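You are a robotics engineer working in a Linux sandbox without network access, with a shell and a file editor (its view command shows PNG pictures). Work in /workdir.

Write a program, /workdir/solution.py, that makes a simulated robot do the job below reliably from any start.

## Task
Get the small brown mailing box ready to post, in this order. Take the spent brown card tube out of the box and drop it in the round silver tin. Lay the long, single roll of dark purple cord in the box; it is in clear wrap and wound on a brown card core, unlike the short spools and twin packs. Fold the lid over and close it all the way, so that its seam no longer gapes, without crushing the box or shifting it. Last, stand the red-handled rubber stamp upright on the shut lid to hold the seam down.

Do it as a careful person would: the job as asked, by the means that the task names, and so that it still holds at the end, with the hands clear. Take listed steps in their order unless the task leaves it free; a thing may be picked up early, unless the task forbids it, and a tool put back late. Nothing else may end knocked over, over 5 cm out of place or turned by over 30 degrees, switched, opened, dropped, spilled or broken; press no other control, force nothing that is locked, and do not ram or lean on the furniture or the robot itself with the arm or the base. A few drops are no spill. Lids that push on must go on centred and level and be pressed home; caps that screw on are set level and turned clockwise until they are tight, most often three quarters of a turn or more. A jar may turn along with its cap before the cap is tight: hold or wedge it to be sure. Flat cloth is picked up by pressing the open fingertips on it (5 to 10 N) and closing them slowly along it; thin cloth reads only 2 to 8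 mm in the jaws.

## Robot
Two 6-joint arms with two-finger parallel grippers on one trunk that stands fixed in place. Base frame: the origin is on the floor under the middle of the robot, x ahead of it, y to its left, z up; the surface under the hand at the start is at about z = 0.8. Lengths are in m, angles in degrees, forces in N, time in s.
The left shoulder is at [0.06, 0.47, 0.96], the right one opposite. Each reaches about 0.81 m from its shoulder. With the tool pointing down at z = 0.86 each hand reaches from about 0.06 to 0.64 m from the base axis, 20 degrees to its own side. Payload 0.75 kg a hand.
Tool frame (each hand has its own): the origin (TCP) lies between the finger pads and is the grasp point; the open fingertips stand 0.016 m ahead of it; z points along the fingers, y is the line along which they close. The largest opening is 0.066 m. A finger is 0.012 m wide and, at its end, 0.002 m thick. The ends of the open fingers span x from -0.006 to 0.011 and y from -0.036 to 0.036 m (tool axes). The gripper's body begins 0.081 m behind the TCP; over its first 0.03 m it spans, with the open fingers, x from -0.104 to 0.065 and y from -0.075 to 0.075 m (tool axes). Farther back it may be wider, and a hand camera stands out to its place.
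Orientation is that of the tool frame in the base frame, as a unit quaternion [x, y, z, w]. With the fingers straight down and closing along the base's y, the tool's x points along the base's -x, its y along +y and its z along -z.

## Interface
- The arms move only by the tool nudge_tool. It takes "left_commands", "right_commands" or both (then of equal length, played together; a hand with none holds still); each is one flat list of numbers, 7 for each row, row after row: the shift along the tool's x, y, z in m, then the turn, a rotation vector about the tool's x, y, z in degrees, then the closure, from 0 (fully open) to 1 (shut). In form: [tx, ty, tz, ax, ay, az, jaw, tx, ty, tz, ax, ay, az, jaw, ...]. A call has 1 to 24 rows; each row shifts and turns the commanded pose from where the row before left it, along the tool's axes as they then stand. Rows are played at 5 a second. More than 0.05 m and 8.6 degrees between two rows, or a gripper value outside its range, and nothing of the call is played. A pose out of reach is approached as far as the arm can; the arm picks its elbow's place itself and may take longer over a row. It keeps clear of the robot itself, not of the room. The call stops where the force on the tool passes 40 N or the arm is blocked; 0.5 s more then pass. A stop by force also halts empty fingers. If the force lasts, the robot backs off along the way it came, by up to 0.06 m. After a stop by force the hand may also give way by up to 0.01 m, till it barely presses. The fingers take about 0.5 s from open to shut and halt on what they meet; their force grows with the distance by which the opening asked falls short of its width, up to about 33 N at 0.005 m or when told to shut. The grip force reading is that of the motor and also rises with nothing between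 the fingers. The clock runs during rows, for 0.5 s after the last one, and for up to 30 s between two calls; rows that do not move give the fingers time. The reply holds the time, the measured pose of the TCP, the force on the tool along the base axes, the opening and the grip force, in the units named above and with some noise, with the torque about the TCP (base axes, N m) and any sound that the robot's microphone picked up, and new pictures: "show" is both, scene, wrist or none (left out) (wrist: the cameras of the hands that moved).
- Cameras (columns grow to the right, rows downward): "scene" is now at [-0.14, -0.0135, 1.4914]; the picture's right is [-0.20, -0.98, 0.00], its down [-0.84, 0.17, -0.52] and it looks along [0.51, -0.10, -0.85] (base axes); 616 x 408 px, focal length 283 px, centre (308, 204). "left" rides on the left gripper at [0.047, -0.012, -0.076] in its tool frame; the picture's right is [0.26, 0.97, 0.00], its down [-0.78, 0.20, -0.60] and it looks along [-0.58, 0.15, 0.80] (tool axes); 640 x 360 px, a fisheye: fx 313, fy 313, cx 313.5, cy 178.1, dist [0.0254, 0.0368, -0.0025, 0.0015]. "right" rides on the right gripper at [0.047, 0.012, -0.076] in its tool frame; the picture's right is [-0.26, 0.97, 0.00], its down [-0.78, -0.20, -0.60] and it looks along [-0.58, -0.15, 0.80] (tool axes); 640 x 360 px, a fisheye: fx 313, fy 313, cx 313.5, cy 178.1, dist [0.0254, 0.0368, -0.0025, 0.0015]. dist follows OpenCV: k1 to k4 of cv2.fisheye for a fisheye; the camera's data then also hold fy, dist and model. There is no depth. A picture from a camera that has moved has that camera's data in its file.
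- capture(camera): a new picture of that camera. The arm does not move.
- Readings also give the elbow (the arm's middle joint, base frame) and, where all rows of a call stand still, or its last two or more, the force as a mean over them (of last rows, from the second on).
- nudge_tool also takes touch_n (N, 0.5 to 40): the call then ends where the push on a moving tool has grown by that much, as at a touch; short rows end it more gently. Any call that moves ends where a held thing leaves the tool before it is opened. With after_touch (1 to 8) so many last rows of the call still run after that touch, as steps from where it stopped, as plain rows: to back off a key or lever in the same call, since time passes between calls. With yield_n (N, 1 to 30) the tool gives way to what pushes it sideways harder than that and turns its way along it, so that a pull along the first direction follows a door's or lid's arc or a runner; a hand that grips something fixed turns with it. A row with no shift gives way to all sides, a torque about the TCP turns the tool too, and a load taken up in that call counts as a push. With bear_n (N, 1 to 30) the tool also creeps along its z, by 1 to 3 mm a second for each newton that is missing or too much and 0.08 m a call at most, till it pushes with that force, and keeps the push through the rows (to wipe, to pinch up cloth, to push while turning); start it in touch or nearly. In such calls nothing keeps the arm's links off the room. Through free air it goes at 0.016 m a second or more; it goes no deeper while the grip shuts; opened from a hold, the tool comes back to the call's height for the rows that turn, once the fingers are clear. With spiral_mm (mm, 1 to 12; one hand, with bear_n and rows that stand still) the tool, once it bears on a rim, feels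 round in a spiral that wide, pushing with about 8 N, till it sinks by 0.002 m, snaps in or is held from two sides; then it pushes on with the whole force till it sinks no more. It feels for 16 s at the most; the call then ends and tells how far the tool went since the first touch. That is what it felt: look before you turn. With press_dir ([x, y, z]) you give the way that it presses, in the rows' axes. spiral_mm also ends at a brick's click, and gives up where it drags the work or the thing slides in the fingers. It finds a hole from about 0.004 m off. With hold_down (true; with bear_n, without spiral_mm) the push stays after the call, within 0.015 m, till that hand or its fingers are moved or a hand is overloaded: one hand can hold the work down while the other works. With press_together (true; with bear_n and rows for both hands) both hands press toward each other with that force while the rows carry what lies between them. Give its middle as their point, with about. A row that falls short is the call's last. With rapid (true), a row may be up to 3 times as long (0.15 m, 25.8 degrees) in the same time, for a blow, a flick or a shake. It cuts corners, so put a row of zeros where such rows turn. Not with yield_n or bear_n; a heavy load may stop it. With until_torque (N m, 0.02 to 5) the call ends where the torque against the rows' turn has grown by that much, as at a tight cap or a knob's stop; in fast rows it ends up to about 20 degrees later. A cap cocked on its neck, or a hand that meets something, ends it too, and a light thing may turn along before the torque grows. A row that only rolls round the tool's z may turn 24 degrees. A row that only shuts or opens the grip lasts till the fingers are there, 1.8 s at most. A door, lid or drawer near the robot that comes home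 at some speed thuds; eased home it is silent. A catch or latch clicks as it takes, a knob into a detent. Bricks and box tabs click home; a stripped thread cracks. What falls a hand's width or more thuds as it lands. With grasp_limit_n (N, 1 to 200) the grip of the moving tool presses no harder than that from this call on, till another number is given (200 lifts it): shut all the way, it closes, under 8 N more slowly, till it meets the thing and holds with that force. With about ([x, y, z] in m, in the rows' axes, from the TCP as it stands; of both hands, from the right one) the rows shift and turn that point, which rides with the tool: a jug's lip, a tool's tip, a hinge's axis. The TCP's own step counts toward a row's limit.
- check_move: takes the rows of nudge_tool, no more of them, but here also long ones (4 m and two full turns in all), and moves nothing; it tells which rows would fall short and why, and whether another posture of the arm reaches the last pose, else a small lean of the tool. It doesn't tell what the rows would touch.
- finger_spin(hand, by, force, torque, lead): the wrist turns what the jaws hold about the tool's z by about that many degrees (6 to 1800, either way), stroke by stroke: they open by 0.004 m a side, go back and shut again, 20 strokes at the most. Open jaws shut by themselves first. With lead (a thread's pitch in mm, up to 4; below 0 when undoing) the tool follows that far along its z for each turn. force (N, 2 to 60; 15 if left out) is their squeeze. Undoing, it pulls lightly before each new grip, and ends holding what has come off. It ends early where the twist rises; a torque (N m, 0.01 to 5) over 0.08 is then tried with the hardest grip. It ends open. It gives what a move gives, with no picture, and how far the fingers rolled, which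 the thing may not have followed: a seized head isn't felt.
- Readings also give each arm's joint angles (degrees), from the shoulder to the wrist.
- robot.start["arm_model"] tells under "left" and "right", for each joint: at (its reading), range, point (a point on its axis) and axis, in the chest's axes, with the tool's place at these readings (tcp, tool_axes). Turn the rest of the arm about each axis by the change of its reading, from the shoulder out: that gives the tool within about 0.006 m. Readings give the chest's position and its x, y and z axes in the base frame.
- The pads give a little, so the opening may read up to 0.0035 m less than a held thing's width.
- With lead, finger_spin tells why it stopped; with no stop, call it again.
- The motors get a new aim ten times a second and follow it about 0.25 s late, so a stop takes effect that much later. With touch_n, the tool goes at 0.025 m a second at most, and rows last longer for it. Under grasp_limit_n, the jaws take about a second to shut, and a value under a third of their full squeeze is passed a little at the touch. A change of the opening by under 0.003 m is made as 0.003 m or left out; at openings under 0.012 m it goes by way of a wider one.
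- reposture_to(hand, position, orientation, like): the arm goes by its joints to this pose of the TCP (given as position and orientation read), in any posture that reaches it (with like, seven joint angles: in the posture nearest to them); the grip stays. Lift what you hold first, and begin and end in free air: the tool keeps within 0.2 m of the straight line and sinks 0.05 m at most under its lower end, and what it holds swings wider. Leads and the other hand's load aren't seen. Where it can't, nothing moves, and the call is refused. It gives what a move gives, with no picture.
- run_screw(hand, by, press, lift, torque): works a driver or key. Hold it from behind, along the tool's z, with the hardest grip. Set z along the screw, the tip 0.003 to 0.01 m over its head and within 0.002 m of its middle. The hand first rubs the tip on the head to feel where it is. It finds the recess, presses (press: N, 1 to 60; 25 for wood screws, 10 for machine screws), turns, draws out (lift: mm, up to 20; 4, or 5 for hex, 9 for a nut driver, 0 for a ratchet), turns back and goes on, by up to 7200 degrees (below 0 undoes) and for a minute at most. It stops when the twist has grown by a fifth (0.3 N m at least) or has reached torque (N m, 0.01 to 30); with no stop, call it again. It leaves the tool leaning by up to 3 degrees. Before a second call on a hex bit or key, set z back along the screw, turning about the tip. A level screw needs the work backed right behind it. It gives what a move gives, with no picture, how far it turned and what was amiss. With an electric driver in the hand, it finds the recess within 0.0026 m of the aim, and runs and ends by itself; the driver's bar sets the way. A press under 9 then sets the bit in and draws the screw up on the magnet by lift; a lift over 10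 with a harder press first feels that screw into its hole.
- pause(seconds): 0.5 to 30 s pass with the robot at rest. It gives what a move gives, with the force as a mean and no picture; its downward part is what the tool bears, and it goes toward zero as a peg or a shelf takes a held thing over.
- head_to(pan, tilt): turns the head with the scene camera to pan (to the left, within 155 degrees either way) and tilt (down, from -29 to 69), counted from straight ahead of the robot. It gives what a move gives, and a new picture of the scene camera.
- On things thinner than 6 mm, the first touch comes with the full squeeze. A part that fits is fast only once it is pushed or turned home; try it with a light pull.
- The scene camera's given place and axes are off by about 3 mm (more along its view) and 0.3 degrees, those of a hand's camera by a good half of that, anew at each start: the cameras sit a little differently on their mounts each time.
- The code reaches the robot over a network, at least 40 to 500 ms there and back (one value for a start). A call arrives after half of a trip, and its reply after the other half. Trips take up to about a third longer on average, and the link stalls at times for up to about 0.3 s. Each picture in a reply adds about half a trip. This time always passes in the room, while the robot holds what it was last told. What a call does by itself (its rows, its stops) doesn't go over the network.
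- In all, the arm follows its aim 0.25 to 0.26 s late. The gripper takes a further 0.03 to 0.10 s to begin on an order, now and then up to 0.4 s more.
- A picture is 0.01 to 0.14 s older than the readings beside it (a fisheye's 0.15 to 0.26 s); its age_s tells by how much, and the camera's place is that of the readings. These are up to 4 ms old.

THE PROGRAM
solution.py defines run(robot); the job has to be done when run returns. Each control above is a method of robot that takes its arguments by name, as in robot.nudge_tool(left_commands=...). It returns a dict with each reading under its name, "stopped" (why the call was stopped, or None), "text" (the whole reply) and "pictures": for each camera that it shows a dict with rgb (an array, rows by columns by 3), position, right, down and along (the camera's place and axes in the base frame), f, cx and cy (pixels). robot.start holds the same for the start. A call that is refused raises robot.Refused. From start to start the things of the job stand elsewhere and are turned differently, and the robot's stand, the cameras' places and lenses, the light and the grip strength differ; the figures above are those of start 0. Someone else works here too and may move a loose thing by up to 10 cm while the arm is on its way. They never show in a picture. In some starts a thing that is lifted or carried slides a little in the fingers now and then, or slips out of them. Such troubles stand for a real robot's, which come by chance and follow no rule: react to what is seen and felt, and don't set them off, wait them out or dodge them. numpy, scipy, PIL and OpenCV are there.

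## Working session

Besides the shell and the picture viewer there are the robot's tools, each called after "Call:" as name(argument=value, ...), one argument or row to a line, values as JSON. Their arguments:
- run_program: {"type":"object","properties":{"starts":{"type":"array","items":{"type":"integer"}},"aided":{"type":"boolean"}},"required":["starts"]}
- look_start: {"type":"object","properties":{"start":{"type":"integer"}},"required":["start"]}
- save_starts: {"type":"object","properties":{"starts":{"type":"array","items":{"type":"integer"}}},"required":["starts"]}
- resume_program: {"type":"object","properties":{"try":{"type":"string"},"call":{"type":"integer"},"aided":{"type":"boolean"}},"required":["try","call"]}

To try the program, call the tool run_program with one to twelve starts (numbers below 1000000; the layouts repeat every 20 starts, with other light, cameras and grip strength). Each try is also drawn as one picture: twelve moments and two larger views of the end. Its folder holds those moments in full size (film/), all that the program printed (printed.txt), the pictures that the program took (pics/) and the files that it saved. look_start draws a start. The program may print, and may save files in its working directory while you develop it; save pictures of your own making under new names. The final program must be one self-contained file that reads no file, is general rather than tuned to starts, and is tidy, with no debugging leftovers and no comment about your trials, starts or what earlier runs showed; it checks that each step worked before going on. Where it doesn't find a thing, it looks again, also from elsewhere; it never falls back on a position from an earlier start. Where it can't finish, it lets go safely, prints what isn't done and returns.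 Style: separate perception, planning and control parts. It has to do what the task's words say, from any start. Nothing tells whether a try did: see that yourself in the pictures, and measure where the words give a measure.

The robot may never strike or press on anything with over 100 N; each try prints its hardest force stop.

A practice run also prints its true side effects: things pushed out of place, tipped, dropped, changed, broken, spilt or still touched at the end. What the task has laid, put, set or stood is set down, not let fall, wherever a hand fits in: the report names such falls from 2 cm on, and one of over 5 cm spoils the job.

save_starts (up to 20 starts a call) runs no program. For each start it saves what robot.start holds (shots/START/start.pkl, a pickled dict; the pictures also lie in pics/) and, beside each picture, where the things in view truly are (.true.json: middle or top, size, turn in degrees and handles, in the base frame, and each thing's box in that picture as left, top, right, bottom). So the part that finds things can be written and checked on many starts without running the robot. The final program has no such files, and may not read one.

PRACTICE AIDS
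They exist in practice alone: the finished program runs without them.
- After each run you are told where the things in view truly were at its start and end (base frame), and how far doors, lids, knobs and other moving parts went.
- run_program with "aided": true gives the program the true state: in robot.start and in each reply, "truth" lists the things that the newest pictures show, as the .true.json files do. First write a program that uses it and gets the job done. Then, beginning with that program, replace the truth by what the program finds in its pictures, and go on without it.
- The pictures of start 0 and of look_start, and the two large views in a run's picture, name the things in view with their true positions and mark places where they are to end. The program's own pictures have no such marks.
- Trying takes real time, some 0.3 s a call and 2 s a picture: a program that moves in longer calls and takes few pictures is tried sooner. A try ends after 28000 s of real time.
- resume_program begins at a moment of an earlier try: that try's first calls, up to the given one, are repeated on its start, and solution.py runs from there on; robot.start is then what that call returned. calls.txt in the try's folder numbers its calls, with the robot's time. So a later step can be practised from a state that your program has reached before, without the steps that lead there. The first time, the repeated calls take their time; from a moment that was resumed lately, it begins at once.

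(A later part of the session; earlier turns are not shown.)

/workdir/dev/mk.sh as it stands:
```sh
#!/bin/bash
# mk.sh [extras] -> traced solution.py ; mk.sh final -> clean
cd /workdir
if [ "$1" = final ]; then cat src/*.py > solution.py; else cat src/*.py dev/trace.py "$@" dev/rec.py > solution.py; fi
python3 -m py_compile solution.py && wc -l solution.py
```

```bash
cd /workdir; bash dev/mk.sh final; awk 'length > 120 {print FILENAME": "FNR}' solution.py; grep -n "print(" solution.py; python3 -m pyflakes solution.py 2>&1 | head; cp solution.py dev/final_v5.py.txt; rm -rf src_v5; cp -r src src_v5
```

```text
1847 solution.py
1845:            print(f"Stopped: {trouble}.")
1847:    print(f"Not done: {'; '.join(undone)}." if undone else "The box is ready to post.")
python3.13: No module named pyflakes
```

Call:
run_program(
  starts=[396,397,398,399,400,401,402,403,404,405,406,407],
)

```text
start 396: the program ran to its end; ended at 268 s after 96 calls; force stops 0; side effects: none; picture: runs/086_start396/film.png
truly, at the start (base frame, m): spent card core middle [0.39, 0.0, 0.825], turned -90.0 degrees; scrap tin top [0.408, -0.288, 0.804], turned 116.0 degrees; wrapped purple cone middle [0.444, 0.176, 0.815], turned -90.0 degrees; mailing box top [0.39, 0.0, 0.804], turned 90.0 degrees; mailing box lid middle [0.318, 0.0, 0.901], turned to 110.0 degrees (shut 0.0, open 115.0); rubber stamp middle [0.329, -0.186, 0.839], turned -121.0 degrees; mailing box top top [0.314, 0.0, 0.905], turned 90.0 degrees; kraft mailing box middle [0.39, 0.0, 0.821], turned 90.0 degrees; scrap tin middle [0.408, -0.288, 0.825], turned 116.0 degrees; whale-fall blue cord spool middle [0.603, 0.089, 0.922], turned -90.0 degrees; prussian blue cord spool middle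 [0.603, 0.118, 0.922], turned -90.0 degrees; jade blue cord spool middle [0.603, 0.059, 0.922], turned -90.0 degrees; iceland blue cord spool middle [0.603, 0.148, 0.922], turned -90.0 degrees; moonlight blue cord spool middle [0.632, 0.088, 0.956], turned -90.0 degrees; kraft sample tray middle [0.62, 0.08, 0.944], turned -90.0 degrees; wave blue cord spool middle [0.632, 0.118, 0.956], turned -90.0 degrees
truly, at the end (base frame, m): spent card core middle [0.403, -0.291, 0.825], turned 179.0 degrees; scrap tin top [0.408, -0.288, 0.804], turned 116.0 degrees; wrapped purple cone middle [0.399, 0.001, 0.821], turned -179.0 degrees; mailing box top [0.392, 0.001, 0.804], turned 90.0 degrees; mailing box lid middle [0.401, 0.001, 0.842], turned to -0.0 degrees (shut 0.0, open 115.0); rubber stamp middle [0.41, 0.003, 0.883], turned -110.0 degrees; mailing box top top [0.407, 0.001, 0.844], turned 90.0 degrees; sponge middle [0.32, -0.6, 0.816]; scrap tin middle [0.408, -0.288, 0.825], turned 116.0 degrees; empty bobbin middle [0.535, 0.545, 0.822], turned 110.0 degrees; empty bobbin middle [0.525, 0.59, 0.822], turned 70.0 degrees; wrapped ivory spool middle [0.554, 0.444, 0.814], turned 46.0 degrees; wrapped coral spool middle [0.538, 0.336, 0.814], turned 72.0 degrees; wrapped lilac spool middle [0.527, 0.292, 0.814], turned 174.0 degrees; red cord sample sachet middle [0.55, -0.565, 0.801], turned -86.0 degrees; blue cord cone middle [0.605, 0.5, 0.862], turned -90.0 degrees
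truly, parts that move: mailing box lid turns from 0 (shut) to 115 (open) degrees: 110 at the start, -0 to 110.3 on the way, -0 at the end; bench scale tare button slides from 0 (shut) to 2 (open) mm: -0 at the start, -0 to -0 on the way, -0 at the end; spray bottle trigger turns from 0 (shut) to 20 (open) degrees: -0 at the start, -0 to -0 on the way, -0 at the end
The box is ready to post.

start 397: the program ran to its end; ended at 233 s after 98 calls; force stops 0; side effects: none; picture: runs/086_start397/film.png
truly, at the start (base frame, m): spent card core middle [0.39, 0.05, 0.825], turned -90.0 degrees; scrap tin top [0.417, -0.159, 0.804], turned 1.0 degrees; wrapped purple cone middle [0.444, 0.226, 0.815], turned -90.0 degrees; mailing box top [0.39, 0.05, 0.804], turned 90.0 degrees; mailing box lid middle [0.318, 0.05, 0.901], turned to 110.0 degrees (shut 0.0, open 115.0); rubber stamp middle [0.346, -0.078, 0.839], turned 81.0 degrees; mailing box top top [0.314, 0.05, 0.905], turned 90.0 degrees; kraft mailing box middle [0.39, 0.05, 0.821], turned 90.0 degrees; scrap tin middle [0.417, -0.159, 0.825], turned 1.0 degrees; prussian blue cord spool middle [0.603, 0.168, 0.922], turned -90.0 degrees; iceland blue cord spool middle [0.603, 0.198, 0.922], turned -90.0 degrees; whale-fall blue cord spool middle [0.603, 0.139, 0.922], turned -90.0 degrees; jade blue cord spool middle [0.603, 0.109, 0.922], turned -90.0 degrees; wave blue cord spool middle [0.632, 0.168, 0.956], turned -90.0 degrees; sea blue cord spool middle [0.632, 0.197, 0.956], turned -90.0 degrees; moonlight blue cord spool middle [0.632, 0.138, 0.956], turned -90.0 degrees
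truly, at the end (base frame, m): spent card core middle [0.422, -0.153, 0.825], turned -41.0 degrees; mailing box top [0.393, 0.048, 0.804], turned 90.0 degrees; mailing box lid middle [0.402, 0.048, 0.842], turned to -0.0 degrees (shut 0.0, open 115.0); rubber stamp middle [0.413, 0.043, 0.883], turned 96.0 degrees; mailing box top top [0.408, 0.048, 0.844], turned 90.0 degrees; sponge middle [0.32, -0.55, 0.816]; spray bottle trigger middle [0.388, -0.757, 1.025], turned to -0.0 degrees (shut 0.0, open 20.0); wrapped coral spool middle [0.538, 0.386, 0.814], turned 72.0 degrees; wrapped lilac spool middle [0.527, 0.341, 0.814], turned 174.0 degrees; wrapped ivory spool middle [0.554, 0.493, 0.814], turned 46.0 degrees; empty bobbin middle [0.535, 0.595, 0.822], turned 110.0 degrees; spray bottle middle [0.42, -0.775, 0.935], turned -30.0 degrees; red cord sample sachet middle [0.55, -0.515, 0.801], turned -86.0 degrees; empty bobbin middle [0.525, 0.64, 0.822], turned 70.0 degrees; green cord sample sachet middle [0.54, -0.595, 0.801], turned -96.0 degrees; scrap tin middle [0.417, -0.159, 0.825], turned 1.0 degrees
truly, parts that move: mailing box lid turns from 0 (shut) to 115 (open) degrees: 110 at the start, -0 to 110.2 on the way, -0 at the end; bench scale tare button slides from 0 (shut) to 2 (open) mm: -0 at the start, -0 to -0 on the way, -0 at the end; spray bottle trigger turns from 0 (shut) to 20 (open) degrees: -0 at the start, -0 to -0 on the way, -0 at the end
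The box is ready to post.

start 398: the program ran to its end; ended at 236 s after 100 calls; force stops 0; side effects: none; picture: runs/086_start398/film.png
truly, at the start (base frame, m): spent card core middle [0.39, 0.05, 0.825], turned -90.0 degrees; scrap tin top [0.421, -0.076, 0.804], turned 13.0 degrees; wrapped purple cone middle [0.444, 0.226, 0.815], turned -90.0 degrees; mailing box top [0.39, 0.05, 0.804], turned 90.0 degrees; mailing box lid middle [0.318, 0.05, 0.901], turned to 110.0 degrees (shut 0.0, open 115.0); rubber stamp middle [0.38, -0.212, 0.839], turned 82.0 degrees; mailing box top top [0.314, 0.05, 0.905], turned 90.0 degrees; scrap tin middle [0.421, -0.076, 0.825], turned 13.0 degrees; kraft mailing box middle [0.39, 0.05, 0.821], turned 90.0 degrees; prussian blue cord spool middle [0.603, 0.168, 0.922], turned -90.0 degrees; iceland blue cord spool middle [0.603, 0.198, 0.922], turned -90.0 degrees; whale-fall blue cord spool middle [0.603, 0.139, 0.922], turned -90.0 degrees; jade blue cord spool middle [0.603, 0.109, 0.922], turned -90.0 degrees; wave blue cord spool middle [0.632, 0.168, 0.956], turned -90.0 degrees; sea blue cord spool middle [0.632, 0.197, 0.956], turned -90.0 degrees; moonlight blue cord spool middle [0.632, 0.138, 0.956], turned -90.0 degrees
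truly, at the end (base frame, m): spent card core middle [0.419, -0.078, 0.825], turned -136.0 degrees; mailing box top [0.391, 0.049, 0.804], turned 90.0 degrees; mailing box lid middle [0.4, 0.049, 0.842], turned to -0.0 degrees (shut 0.0, open 115.0); rubber stamp middle [0.409, 0.054, 0.883], turned 82.0 degrees; mailing box top top [0.406, 0.049, 0.844], turned 90.0 degrees; sponge middle [0.32, -0.55, 0.816]; spray bottle trigger middle [0.388, -0.757, 1.025], turned to -0.0 degrees (shut 0.0, open 20.0); wrapped coral spool middle [0.538, 0.386, 0.814], turned 72.0 degrees; wrapped lilac spool middle [0.527, 0.341, 0.814], turned 174.0 degrees; wrapped ivory spool middle [0.554, 0.493, 0.814], turned 46.0 degrees; empty bobbin middle [0.535, 0.595, 0.822], turned 110.0 degrees; red cord sample sachet middle [0.55, -0.515, 0.801], turned -86.0 degrees; spray bottle middle [0.42, -0.775, 0.935], turned -30.0 degrees; green cord sample sachet middle [0.54, -0.595, 0.801], turned -96.0 degrees; blossom twin pack middle [0.585, 0.439, 0.814], turned -52.0 degrees; blue cord cone middle [0.605, 0.55, 0.862], turned -90.0 degrees
truly, parts that move: mailing box lid turns from 0 (shut) to 115 (open) degrees: 110 at the start, -0 to 110.4 on the way, -0 at the end; bench scale tare button slides from 0 (shut) to 2 (open) mm: -0 at the start, -0 to -0 on the way, -0 at the end; spray bottle trigger turns from 0 (shut) to 20 (open) degrees: -0 at the start, -0 to -0 on the way, -0 at the end
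The box is ready to post.

start 399: the program ran to its end; ended at 329 s after 124 calls; force stops 0; side effects: none; picture: runs/086_start399/film.png
truly, at the start (base frame, m): spent card core middle [0.39, 0.05, 0.825], turned -90.0 degrees; scrap tin top [0.319, -0.092, 0.804], turned 7.0 degrees; wrapped purple cone middle [0.444, 0.226, 0.815], turned -90.0 degrees; mailing box top [0.39, 0.05, 0.804], turned 90.0 degrees; mailing box lid middle [0.318, 0.05, 0.901], turned to 110.0 degrees (shut 0.0, open 115.0); rubber stamp middle [0.344, -0.358, 0.839], turned 59.0 degrees; mailing box top top [0.314, 0.05, 0.905], turned 90.0 degrees; scrap tin middle [0.319, -0.092, 0.825], turned 7.0 degrees; kraft mailing box middle [0.39, 0.05, 0.821], turned 90.0 degrees; prussian blue cord spool middle [0.603, 0.168, 0.922], turned -90.0 degrees; iceland blue cord spool middle [0.603, 0.198, 0.922], turned -90.0 degrees; whale-fall blue cord spool middle [0.603, 0.139, 0.922], turned -90.0 degrees; jade blue cord spool middle [0.603, 0.109, 0.922], turned -90.0 degrees; wave blue cord spool middle [0.632, 0.168, 0.956], turned -90.0 degrees; sea blue cord spool middle [0.632, 0.197, 0.956], turned -90.0 degrees; moonlight blue cord spool middle [0.632, 0.138, 0.956], turned -90.0 degrees
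truly, at the end (base frame, m): spent card core middle [0.313, -0.097, 0.825], turned -144.0 degrees; scrap tin top [0.319, -0.092, 0.804], turned 8.0 degrees; mailing box top [0.391, 0.05, 0.804], turned 90.0 degrees; mailing box lid middle [0.4, 0.05, 0.842], turned to -0.0 degrees (shut 0.0, open 115.0); rubber stamp middle [0.408, 0.047, 0.883], turned 117.0 degrees; mailing box top top [0.406, 0.05, 0.844], turned 90.0 degrees; sponge middle [0.32, -0.55, 0.816]; spray bottle trigger middle [0.388, -0.757, 1.025], turned to -0.0 degrees (shut 0.0, open 20.0); wrapped coral spool middle [0.538, 0.386, 0.814], turned 72.0 degrees; wrapped lilac spool middle [0.527, 0.342, 0.814], turned 174.0 degrees; wrapped ivory spool middle [0.554, 0.494, 0.814], turned 46.0 degrees; red cord sample sachet middle [0.55, -0.515, 0.801], turned -86.0 degrees; spray bottle middle [0.42, -0.775, 0.935], turned -30.0 degrees; green cord sample sachet middle [0.54, -0.595, 0.801], turned -96.0 degrees; blossom twin pack middle [0.585, 0.439, 0.814], turned -52.0 degrees; blue cord cone middle [0.605, 0.55, 0.862], turned -90.0 degrees
truly, parts that move: mailing box lid turns from 0 (shut) to 115 (open) degrees: 110 at the start, -0 to 110.1 on the way, -0 at the end; bench scale tare button slides from 0 (shut) to 2 (open) mm: -0 at the start, -0 to -0 on the way, -0 at the end; spray bottle trigger turns from 0 (shut) to 20 (open) degrees: -0 at the start, -0 to -0 on the way, -0 at the end
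The box is ready to post.

start 400: the program ran to its end; ended at 237 s after 97 calls; force stops 0; side effects: none; picture: runs/086_start400/film.png
truly, at the start (base frame, m): spent card core middle [0.39, 0.0, 0.825], turned -90.0 degrees; scrap tin top [0.449, -0.274, 0.804], turned -103.0 degrees; wrapped purple cone middle [0.444, 0.176, 0.815], turned -90.0 degrees; mailing box top [0.39, 0.0, 0.804], turned 90.0 degrees; mailing box lid middle [0.318, 0.0, 0.901], turned to 110.0 degrees (shut 0.0, open 115.0); rubber stamp middle [0.276, -0.201, 0.839], turned -111.0 degrees; mailing box top top [0.314, 0.0, 0.905], turned 90.0 degrees; kraft mailing box middle [0.39, 0.0, 0.821], turned 90.0 degrees; iceland blue cord spool middle [0.603, 0.148, 0.922], turned -90.0 degrees; prussian blue cord spool middle [0.603, 0.118, 0.922], turned -90.0 degrees; whale-fall blue cord spool middle [0.603, 0.089, 0.922], turned -90.0 degrees; jade blue cord spool middle [0.603, 0.059, 0.922], turned -90.0 degrees; sea blue cord spool middle [0.632, 0.147, 0.956], turned -90.0 degrees; wave blue cord spool middle [0.632, 0.118, 0.956], turned -90.0 degrees; scrap tin middle [0.449, -0.274, 0.825], turned -103.0 degrees; moonlight blue cord spool middle [0.632, 0.088, 0.956], turned -90.0 degrees
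truly, at the end (base frame, m): spent card core middle [0.437, -0.273, 0.825], turned -177.0 degrees; scrap tin top [0.447, -0.272, 0.804], turned -103.0 degrees; mailing box top [0.394, -0.002, 0.804], turned 90.0 degrees; mailing box lid middle [0.403, -0.002, 0.842], turned to -0.0 degrees (shut 0.0, open 115.0); rubber stamp middle [0.412, -0.003, 0.883], turned -95.0 degrees; mailing box top top [0.409, -0.002, 0.844], turned 90.0 degrees; sponge middle [0.32, -0.6, 0.816]; scrap tin middle [0.447, -0.272, 0.825], turned -103.0 degrees; spray bottle trigger middle [0.388, -0.807, 1.025], turned to -0.0 degrees (shut 0.0, open 20.0); empty bobbin middle [0.535, 0.545, 0.822], turned 110.0 degrees; empty bobbin middle [0.525, 0.59, 0.822], turned 70.0 degrees; wrapped ivory spool middle [0.554, 0.444, 0.814], turned 46.0 degrees; wrapped coral spool middle [0.538, 0.336, 0.814], turned 72.0 degrees; wrapped lilac spool middle [0.527, 0.292, 0.814], turned 174.0 degrees; red cord sample sachet middle [0.55, -0.565, 0.801], turned -86.0 degrees; blue cord cone middle [0.605, 0.5, 0.862], turned -90.0 degrees
truly, parts that move: mailing box lid turns from 0 (shut) to 115 (open) degrees: 110 at the start, -0 to 112.5 on the way, -0 at the end; bench scale tare button slides from 0 (shut) to 2 (open) mm: -0 at the start, -0 to -0 on the way, -0 at the end; spray bottle trigger turns from 0 (shut) to 20 (open) degrees: -0 at the start, -0 to -0 on the way, -0 at the end
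The box is ready to post.

start 401: the program ran to its end; ended at 264 s after 96 calls; force stops 0; side effects: none; picture: runs/086_start401/film.png
truly, at the start (base frame, m): spent card core middle [0.39, 0.0, 0.825], turned -90.0 degrees; scrap tin top [0.327, -0.153, 0.804], turned 58.0 degrees; wrapped purple cone middle [0.444, 0.176, 0.815], turned -90.0 degrees; mailing box top [0.39, 0.0, 0.804], turned 90.0 degrees; mailing box lid middle [0.318, 0.0, 0.901], turned to 110.0 degrees (shut 0.0, open 115.0); rubber stamp middle [0.267, -0.297, 0.839], turned 113.0 degrees; mailing box top top [0.314, 0.0, 0.905], turned 90.0 degrees; kraft mailing box middle [0.39, 0.0, 0.821], turned 90.0 degrees; scrap tin middle [0.327, -0.153, 0.825], turned 58.0 degrees; iceland blue cord spool middle [0.603, 0.148, 0.922], turned -90.0 degrees; prussian blue cord spool middle [0.603, 0.118, 0.922], turned -90.0 degrees; whale-fall blue cord spool middle [0.603, 0.089, 0.922], turned -90.0 degrees; jade blue cord spool middle [0.603, 0.059, 0.922], turned -90.0 degrees; sea blue cord spool middle [0.632, 0.147, 0.956], turned -90.0 degrees; wave blue cord spool middle [0.632, 0.118, 0.956], turned -90.0 degrees; moonlight blue cord spool middle [0.632, 0.088, 0.956], turned -90.0 degrees
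truly, at the end (base frame, m): spent card core middle [0.325, -0.157, 0.825], turned -167.0 degrees; scrap tin top [0.327, -0.153, 0.804], turned 58.0 degrees; wrapped purple cone middle [0.38, -0.001, 0.818], turned -178.0 degrees; mailing box top [0.391, 0.0, 0.804], turned 91.0 degrees; mailing box lid middle [0.4, 0.0, 0.842], turned to -0.0 degrees (shut 0.0, open 115.0); rubber stamp middle [0.411, 0.004, 0.883], turned 127.0 degrees; mailing box top top [0.406, 0.0, 0.844], turned 91.0 degrees; sponge middle [0.32, -0.6, 0.816]; scrap tin middle [0.327, -0.153, 0.825], turned 58.0 degrees; spray bottle trigger middle [0.388, -0.807, 1.025], turned to -0.0 degrees (shut 0.0, open 20.0); empty bobbin middle [0.535, 0.545, 0.822], turned 110.0 degrees; empty bobbin middle [0.525, 0.59, 0.822], turned 70.0 degrees; wrapped ivory spool middle [0.554, 0.444, 0.814], turned 46.0 degrees; wrapped coral spool middle [0.538, 0.336, 0.814], turned 72.0 degrees; wrapped lilac spool middle [0.527, 0.292, 0.814], turned 174.0 degrees; red cord sample sachet middle [0.55, -0.565, 0.801], turned -86.0 degrees
truly, parts that move: mailing box lid turns from 0 (shut) to 115 (open) degrees: 110 at the start, -0 to 110.2 on the way, -0 at the end; bench scale tare button slides from 0 (shut) to 2 (open) mm: -0 at the start, -0 to -0 on the way, -0 at the end; spray bottle trigger turns from 0 (shut) to 20 (open) degrees: -0 at the start, -0 to -0 on the way, -0 at the end
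The box is ready to post.

start 402: the program ran to its end; ended at 239 s after 98 calls; force stops 0; side effects: none; picture: runs/086_start402/film.png
truly, at the start (base frame, m): spent card core middle [0.39, 0.0, 0.825], turned -90.0 degrees; scrap tin top [0.303, -0.207, 0.804], turned -32.0 degrees; wrapped purple cone middle [0.444, 0.176, 0.815], turned -90.0 degrees; mailing box top [0.39, 0.0, 0.804], turned 90.0 degrees; mailing box lid middle [0.318, 0.0, 0.901], turned to 110.0 degrees (shut 0.0, open 115.0); rubber stamp middle [0.41, -0.277, 0.839], turned -136.0 degrees; mailing box top top [0.314, 0.0, 0.905], turned 90.0 degrees; scrap tin middle [0.303, -0.207, 0.825], turned -32.0 degrees; kraft mailing box middle [0.39, 0.0, 0.821], turned 90.0 degrees; bench scale tare button middle [0.544, -0.255, 0.819], slid to -0.0 (shut 0.0, open 0.002); whale-fall blue cord spool middle [0.603, 0.089, 0.922], turned -90.0 degrees; jade blue cord spool middle [0.603, 0.059, 0.922], turned -90.0 degrees; prussian blue cord spool middle [0.603, 0.118, 0.922], turned -90.0 degrees; iceland blue cord spool middle [0.603, 0.148, 0.922], turned -90.0 degrees; navy twin pack middle [0.562, -0.06, 0.814], turned -93.0 degrees; kraft sample tray middle [0.62, 0.08, 0.944], turned -90.0 degrees
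truly, at the end (base frame, m): spent card core middle [0.299, -0.211, 0.825], turned -167.0 degrees; scrap tin top [0.303, -0.207, 0.804], turned -32.0 degrees; mailing box top [0.393, -0.002, 0.804], turned 90.0 degrees; mailing box lid middle [0.402, -0.002, 0.842], turned to -0.0 degrees (shut 0.0, open 115.0); rubber stamp middle [0.409, 0.001, 0.883], turned -106.0 degrees; mailing box top top [0.408, -0.002, 0.844], turned 90.0 degrees; sponge middle [0.32, -0.6, 0.816]; scrap tin middle [0.303, -0.207, 0.825], turned -32.0 degrees; spray bottle trigger middle [0.388, -0.807, 1.025], turned to -0.0 degrees (shut 0.0, open 20.0); empty bobbin middle [0.535, 0.545, 0.822], turned 110.0 degrees; empty bobbin middle [0.525, 0.59, 0.822], turned 70.0 degrees; wrapped ivory spool middle [0.554, 0.444, 0.814], turned 46.0 degrees; wrapped coral spool middle [0.538, 0.336, 0.814], turned 72.0 degrees; wrapped lilac spool middle [0.527, 0.292, 0.814], turned 174.0 degrees; red cord sample sachet middle [0.55, -0.565, 0.801], turned -86.0 degrees; blue cord cone middle [0.605, 0.5, 0.862], turned -90.0 degrees
truly, parts that move: mailing box lid turns from 0 (shut) to 115 (open) degrees: 110 at the start, -0 to 110.1 on the way, -0 at the end; bench scale tare button slides from 0 (shut) to 2 (open) mm: -0 at the start, -0 to -0 on the way, -0 at the end; spray bottle trigger turns from 0 (shut) to 20 (open) degrees: -0 at the start, -0 to -0 on the way, -0 at the end
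The box is ready to post.

start 403: the program ran to its end; ended at 286 s after 106 calls; force stops 0; side effects: none; picture: runs/086_start403/film.png
truly, at the start (base frame, m): spent card core middle [0.39, 0.0, 0.825], turned -90.0 degrees; scrap tin top [0.453, -0.295, 0.804], turned -91.0 degrees; wrapped purple cone middle [0.444, 0.176, 0.815], turned -90.0 degrees; mailing box top [0.39, 0.0, 0.804], turned 90.0 degrees; mailing box lid middle [0.318, 0.0, 0.901], turned to 110.0 degrees (shut 0.0, open 115.0); rubber stamp middle [0.333, -0.304, 0.839], turned 86.0 degrees; mailing box top top [0.314, 0.0, 0.905], turned 90.0 degrees; kraft mailing box middle [0.39, 0.0, 0.821], turned 90.0 degrees; scrap tin middle [0.453, -0.295, 0.825], turned -91.0 degrees; bench scale tare button middle [0.544, -0.255, 0.819], slid to -0.0 (shut 0.0, open 0.002); navy twin pack middle [0.562, -0.06, 0.814], turned -93.0 degrees; whale-fall blue cord spool middle [0.603, 0.089, 0.922], turned -90.0 degrees; prussian blue cord spool middle [0.603, 0.118, 0.922], turned -90.0 degrees; jade blue cord spool middle [0.603, 0.059, 0.922], turned -90.0 degrees; iceland blue cord spool middle [0.603, 0.148, 0.922], turned -90.0 degrees; slate twin pack middle [0.57, -0.014, 0.814], turned -110.0 degrees
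truly, at the end (base frame, m): spent card core middle [0.448, -0.298, 0.825], turned 179.0 degrees; scrap tin top [0.453, -0.295, 0.804], turned -91.0 degrees; wrapped purple cone middle [0.388, -0.002, 0.818], turned -179.0 degrees; mailing box top [0.396, 0.001, 0.804], turned 90.0 degrees; mailing box lid middle [0.405, 0.001, 0.842], turned to -0.0 degrees (shut 0.0, open 115.0); rubber stamp middle [0.414, 0.001, 0.883], turned 116.0 degrees; mailing box top top [0.411, 0.001, 0.844], turned 90.0 degrees; sponge middle [0.32, -0.6, 0.816]; scrap tin middle [0.453, -0.295, 0.825], turned -91.0 degrees; empty bobbin middle [0.535, 0.545, 0.822], turned 110.0 degrees; empty bobbin middle [0.525, 0.59, 0.822], turned 70.0 degrees; wrapped ivory spool middle [0.554, 0.443, 0.814], turned 46.0 degrees; wrapped coral spool middle [0.538, 0.336, 0.814], turned 72.0 degrees; wrapped lilac spool middle [0.527, 0.291, 0.814], turned 174.0 degrees; red cord sample sachet middle [0.55, -0.565, 0.801], turned -86.0 degrees; blue cord cone middle [0.605, 0.5, 0.862], turned -90.0 degrees
truly, parts that move: mailing box lid turns from 0 (shut) to 115 (open) degrees: 110 at the start, -0 to 114.9 on the way, -0 at the end; bench scale tare button slides from 0 (shut) to 2 (open) mm: -0 at the start, -0 to -0 on the way, -0 at the end; spray bottle trigger turns from 0 (shut) to 20 (open) degrees: -0 at the start, -0 to -0 on the way, -0 at the end; printer power switch turns from -12 (shut) to 12 (open) degrees: -12 at the start, -12 to -12 on the way, -12 at the end
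The box is ready to post.

start 404: the program ran to its end; ended at 238 s after 98 calls; force stops 0; side effects: none; picture: runs/086_start404/film.png
truly, at the start (base frame, m): spent card core middle [0.39, 0.0, 0.825], turned -90.0 degrees; scrap tin top [0.445, -0.243, 0.804], turned 166.0 degrees; wrapped purple cone middle [0.444, 0.176, 0.815], turned -90.0 degrees; mailing box top [0.39, 0.0, 0.804], turned 90.0 degrees; mailing box lid middle [0.318, 0.0, 0.901], turned to 110.0 degrees (shut 0.0, open 115.0); rubber stamp middle [0.368, -0.342, 0.839], turned -89.0 degrees; mailing box top top [0.314, 0.0, 0.905], turned 90.0 degrees; kraft mailing box middle [0.39, 0.0, 0.821], turned 90.0 degrees; scrap tin middle [0.445, -0.243, 0.825], turned 166.0 degrees; whale-fall blue cord spool middle [0.603, 0.089, 0.922], turned -90.0 degrees; prussian blue cord spool middle [0.603, 0.118, 0.922], turned -90.0 degrees; jade blue cord spool middle [0.603, 0.059, 0.922], turned -90.0 degrees; iceland blue cord spool middle [0.603, 0.148, 0.922], turned -90.0 degrees; bench scale tare button middle [0.544, -0.255, 0.819], slid to -0.0 (shut 0.0, open 0.002); kraft sample tray middle [0.62, 0.08, 0.944], turned -90.0 degrees; moonlight blue cord spool middle [0.632, 0.088, 0.956], turned -90.0 degrees
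truly, at the end (base frame, m): spent card core middle [0.439, -0.245, 0.825], turned 179.0 degrees; scrap tin top [0.445, -0.243, 0.804], turned 167.0 degrees; wrapped purple cone middle [0.387, 0.0, 0.819], turned -176.0 degrees; mailing box top [0.394, 0.001, 0.804], turned 90.0 degrees; mailing box lid middle [0.403, 0.001, 0.842], turned to -0.0 degrees (shut 0.0, open 115.0); rubber stamp middle [0.411, 0.005, 0.883], turned -57.0 degrees; mailing box top top [0.409, 0.001, 0.844], turned 90.0 degrees; sponge middle [0.32, -0.6, 0.816]; spray bottle trigger middle [0.388, -0.807, 1.025], turned to -0.0 degrees (shut 0.0, open 20.0); scrap tin middle [0.445, -0.243, 0.825], turned 167.0 degrees; empty bobbin middle [0.535, 0.545, 0.822], turned 110.0 degrees; wrapped ivory spool middle [0.554, 0.444, 0.814], turned 46.0 degrees; wrapped coral spool middle [0.538, 0.336, 0.814], turned 72.0 degrees; wrapped lilac spool middle [0.527, 0.292, 0.814], turned 174.0 degrees; red cord sample sachet middle [0.55, -0.565, 0.801], turned -86.0 degrees; blue cord cone middle [0.605, 0.5, 0.862], turned -90.0 degrees
truly, parts that move: mailing box lid turns from 0 (shut) to 115 (open) degrees: 110 at the start, -0 to 115 on the way, -0 at the end; bench scale tare button slides from 0 (shut) to 2 (open) mm: -0 at the start, -0 to -0 on the way, -0 at the end; spray bottle trigger turns from 0 (shut) to 20 (open) degrees: -0 at the start, -0 to -0 on the way, -0 at the end
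The box is ready to post.

start 405: the program ran to its end; ended at 223 s after 90 calls; force stops 0; side effects: none; picture: runs/086_start405/film.png
truly, at the start (base frame, m): spent card core middle [0.39, 0.1, 0.825], turned -90.0 degrees; scrap tin top [0.412, -0.088, 0.804], turned -139.0 degrees; wrapped purple cone middle [0.444, 0.276, 0.815], turned -90.0 degrees; mailing box top [0.39, 0.1, 0.804], turned 90.0 degrees; mailing box lid middle [0.318, 0.1, 0.901], turned to 110.0 degrees (shut 0.0, open 115.0); rubber stamp middle [0.3, -0.183, 0.839], turned 72.0 degrees; mailing box top top [0.314, 0.1, 0.905], turned 90.0 degrees; scrap tin middle [0.412, -0.088, 0.825], turned -139.0 degrees; kraft mailing box middle [0.39, 0.1, 0.821], turned 90.0 degrees; iceland blue cord spool middle [0.603, 0.248, 0.922], turned -90.0 degrees; prussian blue cord spool middle [0.603, 0.218, 0.922], turned -90.0 degrees; whale-fall blue cord spool middle [0.603, 0.189, 0.922], turned -90.0 degrees; jade blue cord spool middle [0.603, 0.159, 0.922], turned -90.0 degrees; sea blue cord spool middle [0.632, 0.247, 0.956], turned -90.0 degrees; wave blue cord spool middle [0.632, 0.218, 0.956], turned -90.0 degrees; moonlight blue cord spool middle [0.632, 0.188, 0.956], turned -90.0 degrees
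truly, at the end (base frame, m): spent card core middle [0.415, -0.093, 0.825], turned -40.0 degrees; scrap tin top [0.412, -0.088, 0.804], turned -139.0 degrees; mailing box top [0.395, 0.098, 0.804], turned 89.0 degrees; mailing box lid middle [0.404, 0.098, 0.842], turned to -0.0 degrees (shut 0.0, open 115.0); rubber stamp middle [0.41, 0.091, 0.883], turned 71.0 degrees; mailing box top top [0.41, 0.098, 0.844], turned 89.0 degrees; sponge middle [0.32, -0.5, 0.816]; spray bottle trigger middle [0.388, -0.707, 1.025], turned to -0.0 degrees (shut 0.0, open 20.0); spray bottle middle [0.42, -0.725, 0.935], turned -30.0 degrees; wrapped lilac spool middle [0.527, 0.391, 0.814], turned 174.0 degrees; wrapped coral spool middle [0.538, 0.436, 0.814], turned 72.0 degrees; red cord sample sachet middle [0.55, -0.465, 0.801], turned -86.0 degrees; green cord sample sachet middle [0.54, -0.545, 0.801], turned -96.0 degrees; wrapped ivory spool middle [0.554, 0.543, 0.814], turned 46.0 degrees; empty bobbin middle [0.535, 0.645, 0.822], turned 110.0 degrees; blossom twin pack middle [0.585, 0.489, 0.814], turned -52.0 degrees
truly, parts that move: mailing box lid turns from 0 (shut) to 115 (open) degrees: 110 at the start, -0 to 114.9 on the way, -0 at the end; bench scale tare button slides from 0 (shut) to 2 (open) mm: -0 at the start, -0 to -0 on the way, -0 at the end; spray bottle trigger turns from 0 (shut) to 20 (open) degrees: -0 at the start, -0 to -0 on the way, -0 at the end
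The box is ready to post.

start 406: the program ran to its end; ended at 250 s after 101 calls; force stops 0; side effects: none; picture: runs/086_start406/film.png
truly, at the start (base frame, m): spent card core middle [0.39, 0.0, 0.825], turned -90.0 degrees; scrap tin top [0.44, -0.137, 0.804], turned 20.0 degrees; wrapped purple cone middle [0.444, 0.176, 0.815], turned -90.0 degrees; mailing box top [0.39, 0.0, 0.804], turned 90.0 degrees; mailing box lid middle [0.318, 0.0, 0.901], turned to 110.0 degrees (shut 0.0, open 115.0); rubber stamp middle [0.296, -0.259, 0.839], turned -105.0 degrees; mailing box top top [0.314, 0.0, 0.905], turned 90.0 degrees; kraft mailing box middle [0.39, 0.0, 0.821], turned 90.0 degrees; scrap tin middle [0.44, -0.137, 0.825], turned 20.0 degrees; whale-fall blue cord spool middle [0.603, 0.089, 0.922], turned -90.0 degrees; jade blue cord spool middle [0.603, 0.059, 0.922], turned -90.0 degrees; prussian blue cord spool middle [0.603, 0.118, 0.922], turned -90.0 degrees; iceland blue cord spool middle [0.603, 0.148, 0.922], turned -90.0 degrees; kraft sample tray middle [0.62, 0.08, 0.944], turned -90.0 degrees; moonlight blue cord spool middle [0.632, 0.088, 0.956], turned -90.0 degrees; wave blue cord spool middle [0.632, 0.118, 0.956], turned -90.0 degrees
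truly, at the end (base frame, m): spent card core middle [0.437, -0.141, 0.825], turned 177.0 degrees; scrap tin top [0.441, -0.137, 0.804], turned 20.0 degrees; wrapped purple cone middle [0.387, -0.009, 0.816], turned -3.0 degrees; mailing box top [0.39, 0.001, 0.804], turned 90.0 degrees; mailing box lid middle [0.399, 0.001, 0.842], turned to -0.0 degrees (shut 0.0, open 115.0); rubber stamp middle [0.409, 0.002, 0.883], turned -90.0 degrees; mailing box top top [0.405, 0.001, 0.844], turned 90.0 degrees; sponge middle [0.32, -0.6, 0.816]; wrapped ivory spool middle [0.554, 0.444, 0.814], turned 46.0 degrees; wrapped coral spool middle [0.538, 0.336, 0.814], turned 72.0 degrees; red cord sample sachet middle [0.55, -0.565, 0.801], turned -86.0 degrees; wrapped lilac spool middle [0.527, 0.292, 0.814], turned 174.0 degrees; blue cord cone middle [0.605, 0.5, 0.862], turned -90.0 degrees; green cord sample sachet middle [0.54, -0.645, 0.801], turned -96.0 degrees; bench scale tare button middle [0.544, -0.255, 0.819], slid to -0.0 (shut 0.0, open 0.002); blossom twin pack middle [0.585, 0.389, 0.814], turned -52.0 degrees
truly, parts that move: mailing box lid turns from 0 (shut) to 115 (open) degrees: 110 at the start, -0 to 110.1 on the way, -0 at the end; bench scale tare button slides from 0 (shut) to 2 (open) mm: -0 at the start, -0 to -0 on the way, -0 at the end; spray bottle trigger turns from 0 (shut) to 20 (open) degrees: -0 at the start, -0 to -0 on the way, -0 at the end
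The box is ready to post.

start 407: the program ran to its end; ended at 275 s after 99 calls; force stops 0; side effects: none; picture: runs/086_start407/film.png
truly, at the start (base frame, m): spent card core middle [0.39, 0.0, 0.825], turned -90.0 degrees; scrap tin top [0.407, -0.234, 0.804], turned 25.0 degrees; wrapped purple cone middle [0.444, 0.176, 0.815], turned -90.0 degrees; mailing box top [0.39, 0.0, 0.804], turned 90.0 degrees; mailing box lid middle [0.318, 0.0, 0.901], turned to 110.0 degrees (shut 0.0, open 115.0); rubber stamp middle [0.313, -0.305, 0.839], turned 134.0 degrees; mailing box top top [0.314, 0.0, 0.905], turned 90.0 degrees; scrap tin middle [0.407, -0.234, 0.825], turned 25.0 degrees; kraft mailing box middle [0.39, 0.0, 0.821], turned 90.0 degrees; bench scale tare button middle [0.544, -0.255, 0.819], slid to -0.0 (shut 0.0, open 0.002); prussian blue cord spool middle [0.603, 0.118, 0.922], turned -90.0 degrees; whale-fall blue cord spool middle [0.603, 0.089, 0.922], turned -90.0 degrees; iceland blue cord spool middle [0.603, 0.148, 0.922], turned -90.0 degrees; jade blue cord spool middle [0.603, 0.059, 0.922], turned -90.0 degrees; wave blue cord spool middle [0.632, 0.118, 0.956], turned -90.0 degrees; navy twin pack middle [0.562, -0.06, 0.814], turned -93.0 degrees
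truly, at the end (base frame, m): spent card core middle [0.402, -0.238, 0.825], turned -179.0 degrees; scrap tin top [0.407, -0.234, 0.804], turned 25.0 degrees; mailing box lid middle [0.4, 0.0, 0.842], turned to -0.0 degrees (shut 0.0, open 115.0); rubber stamp middle [0.408, 0.002, 0.883], turned 164.0 degrees; mailing box top top [0.405, 0.0, 0.844], turned 90.0 degrees; sponge middle [0.32, -0.6, 0.816]; scrap tin middle [0.407, -0.234, 0.825], turned 25.0 degrees; spray bottle trigger middle [0.388, -0.807, 1.025], turned to -0.0 degrees (shut 0.0, open 20.0); empty bobbin middle [0.525, 0.59, 0.822], turned 70.0 degrees; wrapped ivory spool middle [0.554, 0.444, 0.814], turned 46.0 degrees; wrapped coral spool middle [0.538, 0.336, 0.814], turned 72.0 degrees; wrapped lilac spool middle [0.527, 0.292, 0.814], turned 174.0 degrees; red cord sample sachet middle [0.55, -0.565, 0.801], turned -86.0 degrees; blue cord cone middle [0.605, 0.5, 0.862], turned -90.0 degrees; blossom twin pack middle [0.585, 0.389, 0.814], turned -52.0 degrees; green cord sample sachet middle [0.54, -0.645, 0.801], turned -96.0 degrees
truly, parts that move: mailing box lid turns from 0 (shut) to 115 (open) degrees: 110 at the start, -0 to 110.1 on the way, -0 at the end; bench scale tare button slides from 0 (shut) to 2 (open) mm: -0 at the start, -0 to -0 on the way, -0 at the end; spray bottle trigger turns from 0 (shut) to 20 (open) degrees: -0 at the start, -0 to -0 on the way, -0 at the end
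The box is ready to post.
```

```bash
cd /workdir/dev; cat fin.py; python3 fin.py 086
```

```text
import sys,glob,os,json,numpy as np,cv2
rows=[]
for d in sorted(glob.glob(f'../runs/{sys.argv[1]}_start*')):
    pics=sorted(os.path.basename(p) for p in glob.glob(d+'/pics/*.png'))[3:]
    hand=[i for i,p in enumerate(pics) if 'scene' not in p]
    # the look after the fold: last hand picture from far that is followed at once by two head pictures
    k=[i for i in hand if i+2<len(pics) and all('scene' in pics[i+j] and int(pics[i+j][:3])<=int(pics[i][:3])+j+1 for j in (1,2))]
    fold=k[-1]; before=max(i for i in hand if i<fold)
    tiles=[]
    for p in (pics[before],pics[hand[-1]]):
        im=cv2.imread(f'{d}/pics/{p}')[0:300,170:470]
        im=cv2.resize(im,(230,230),interpolation=cv2.INTER_AREA)
        cv2.putText(im,d[-3:]+' '+p[:3],(3,14),0,0.5,(0,255,255),1); tiles.append(im)
    rows.append(np.hstack(tiles))
while len(rows)%3: rows.append(rows[0]*0)
cv2.imwrite('m.png',np.vstack([np.hstack(rows[i:i+3]) for i in range(0,len(rows),3)]))
```

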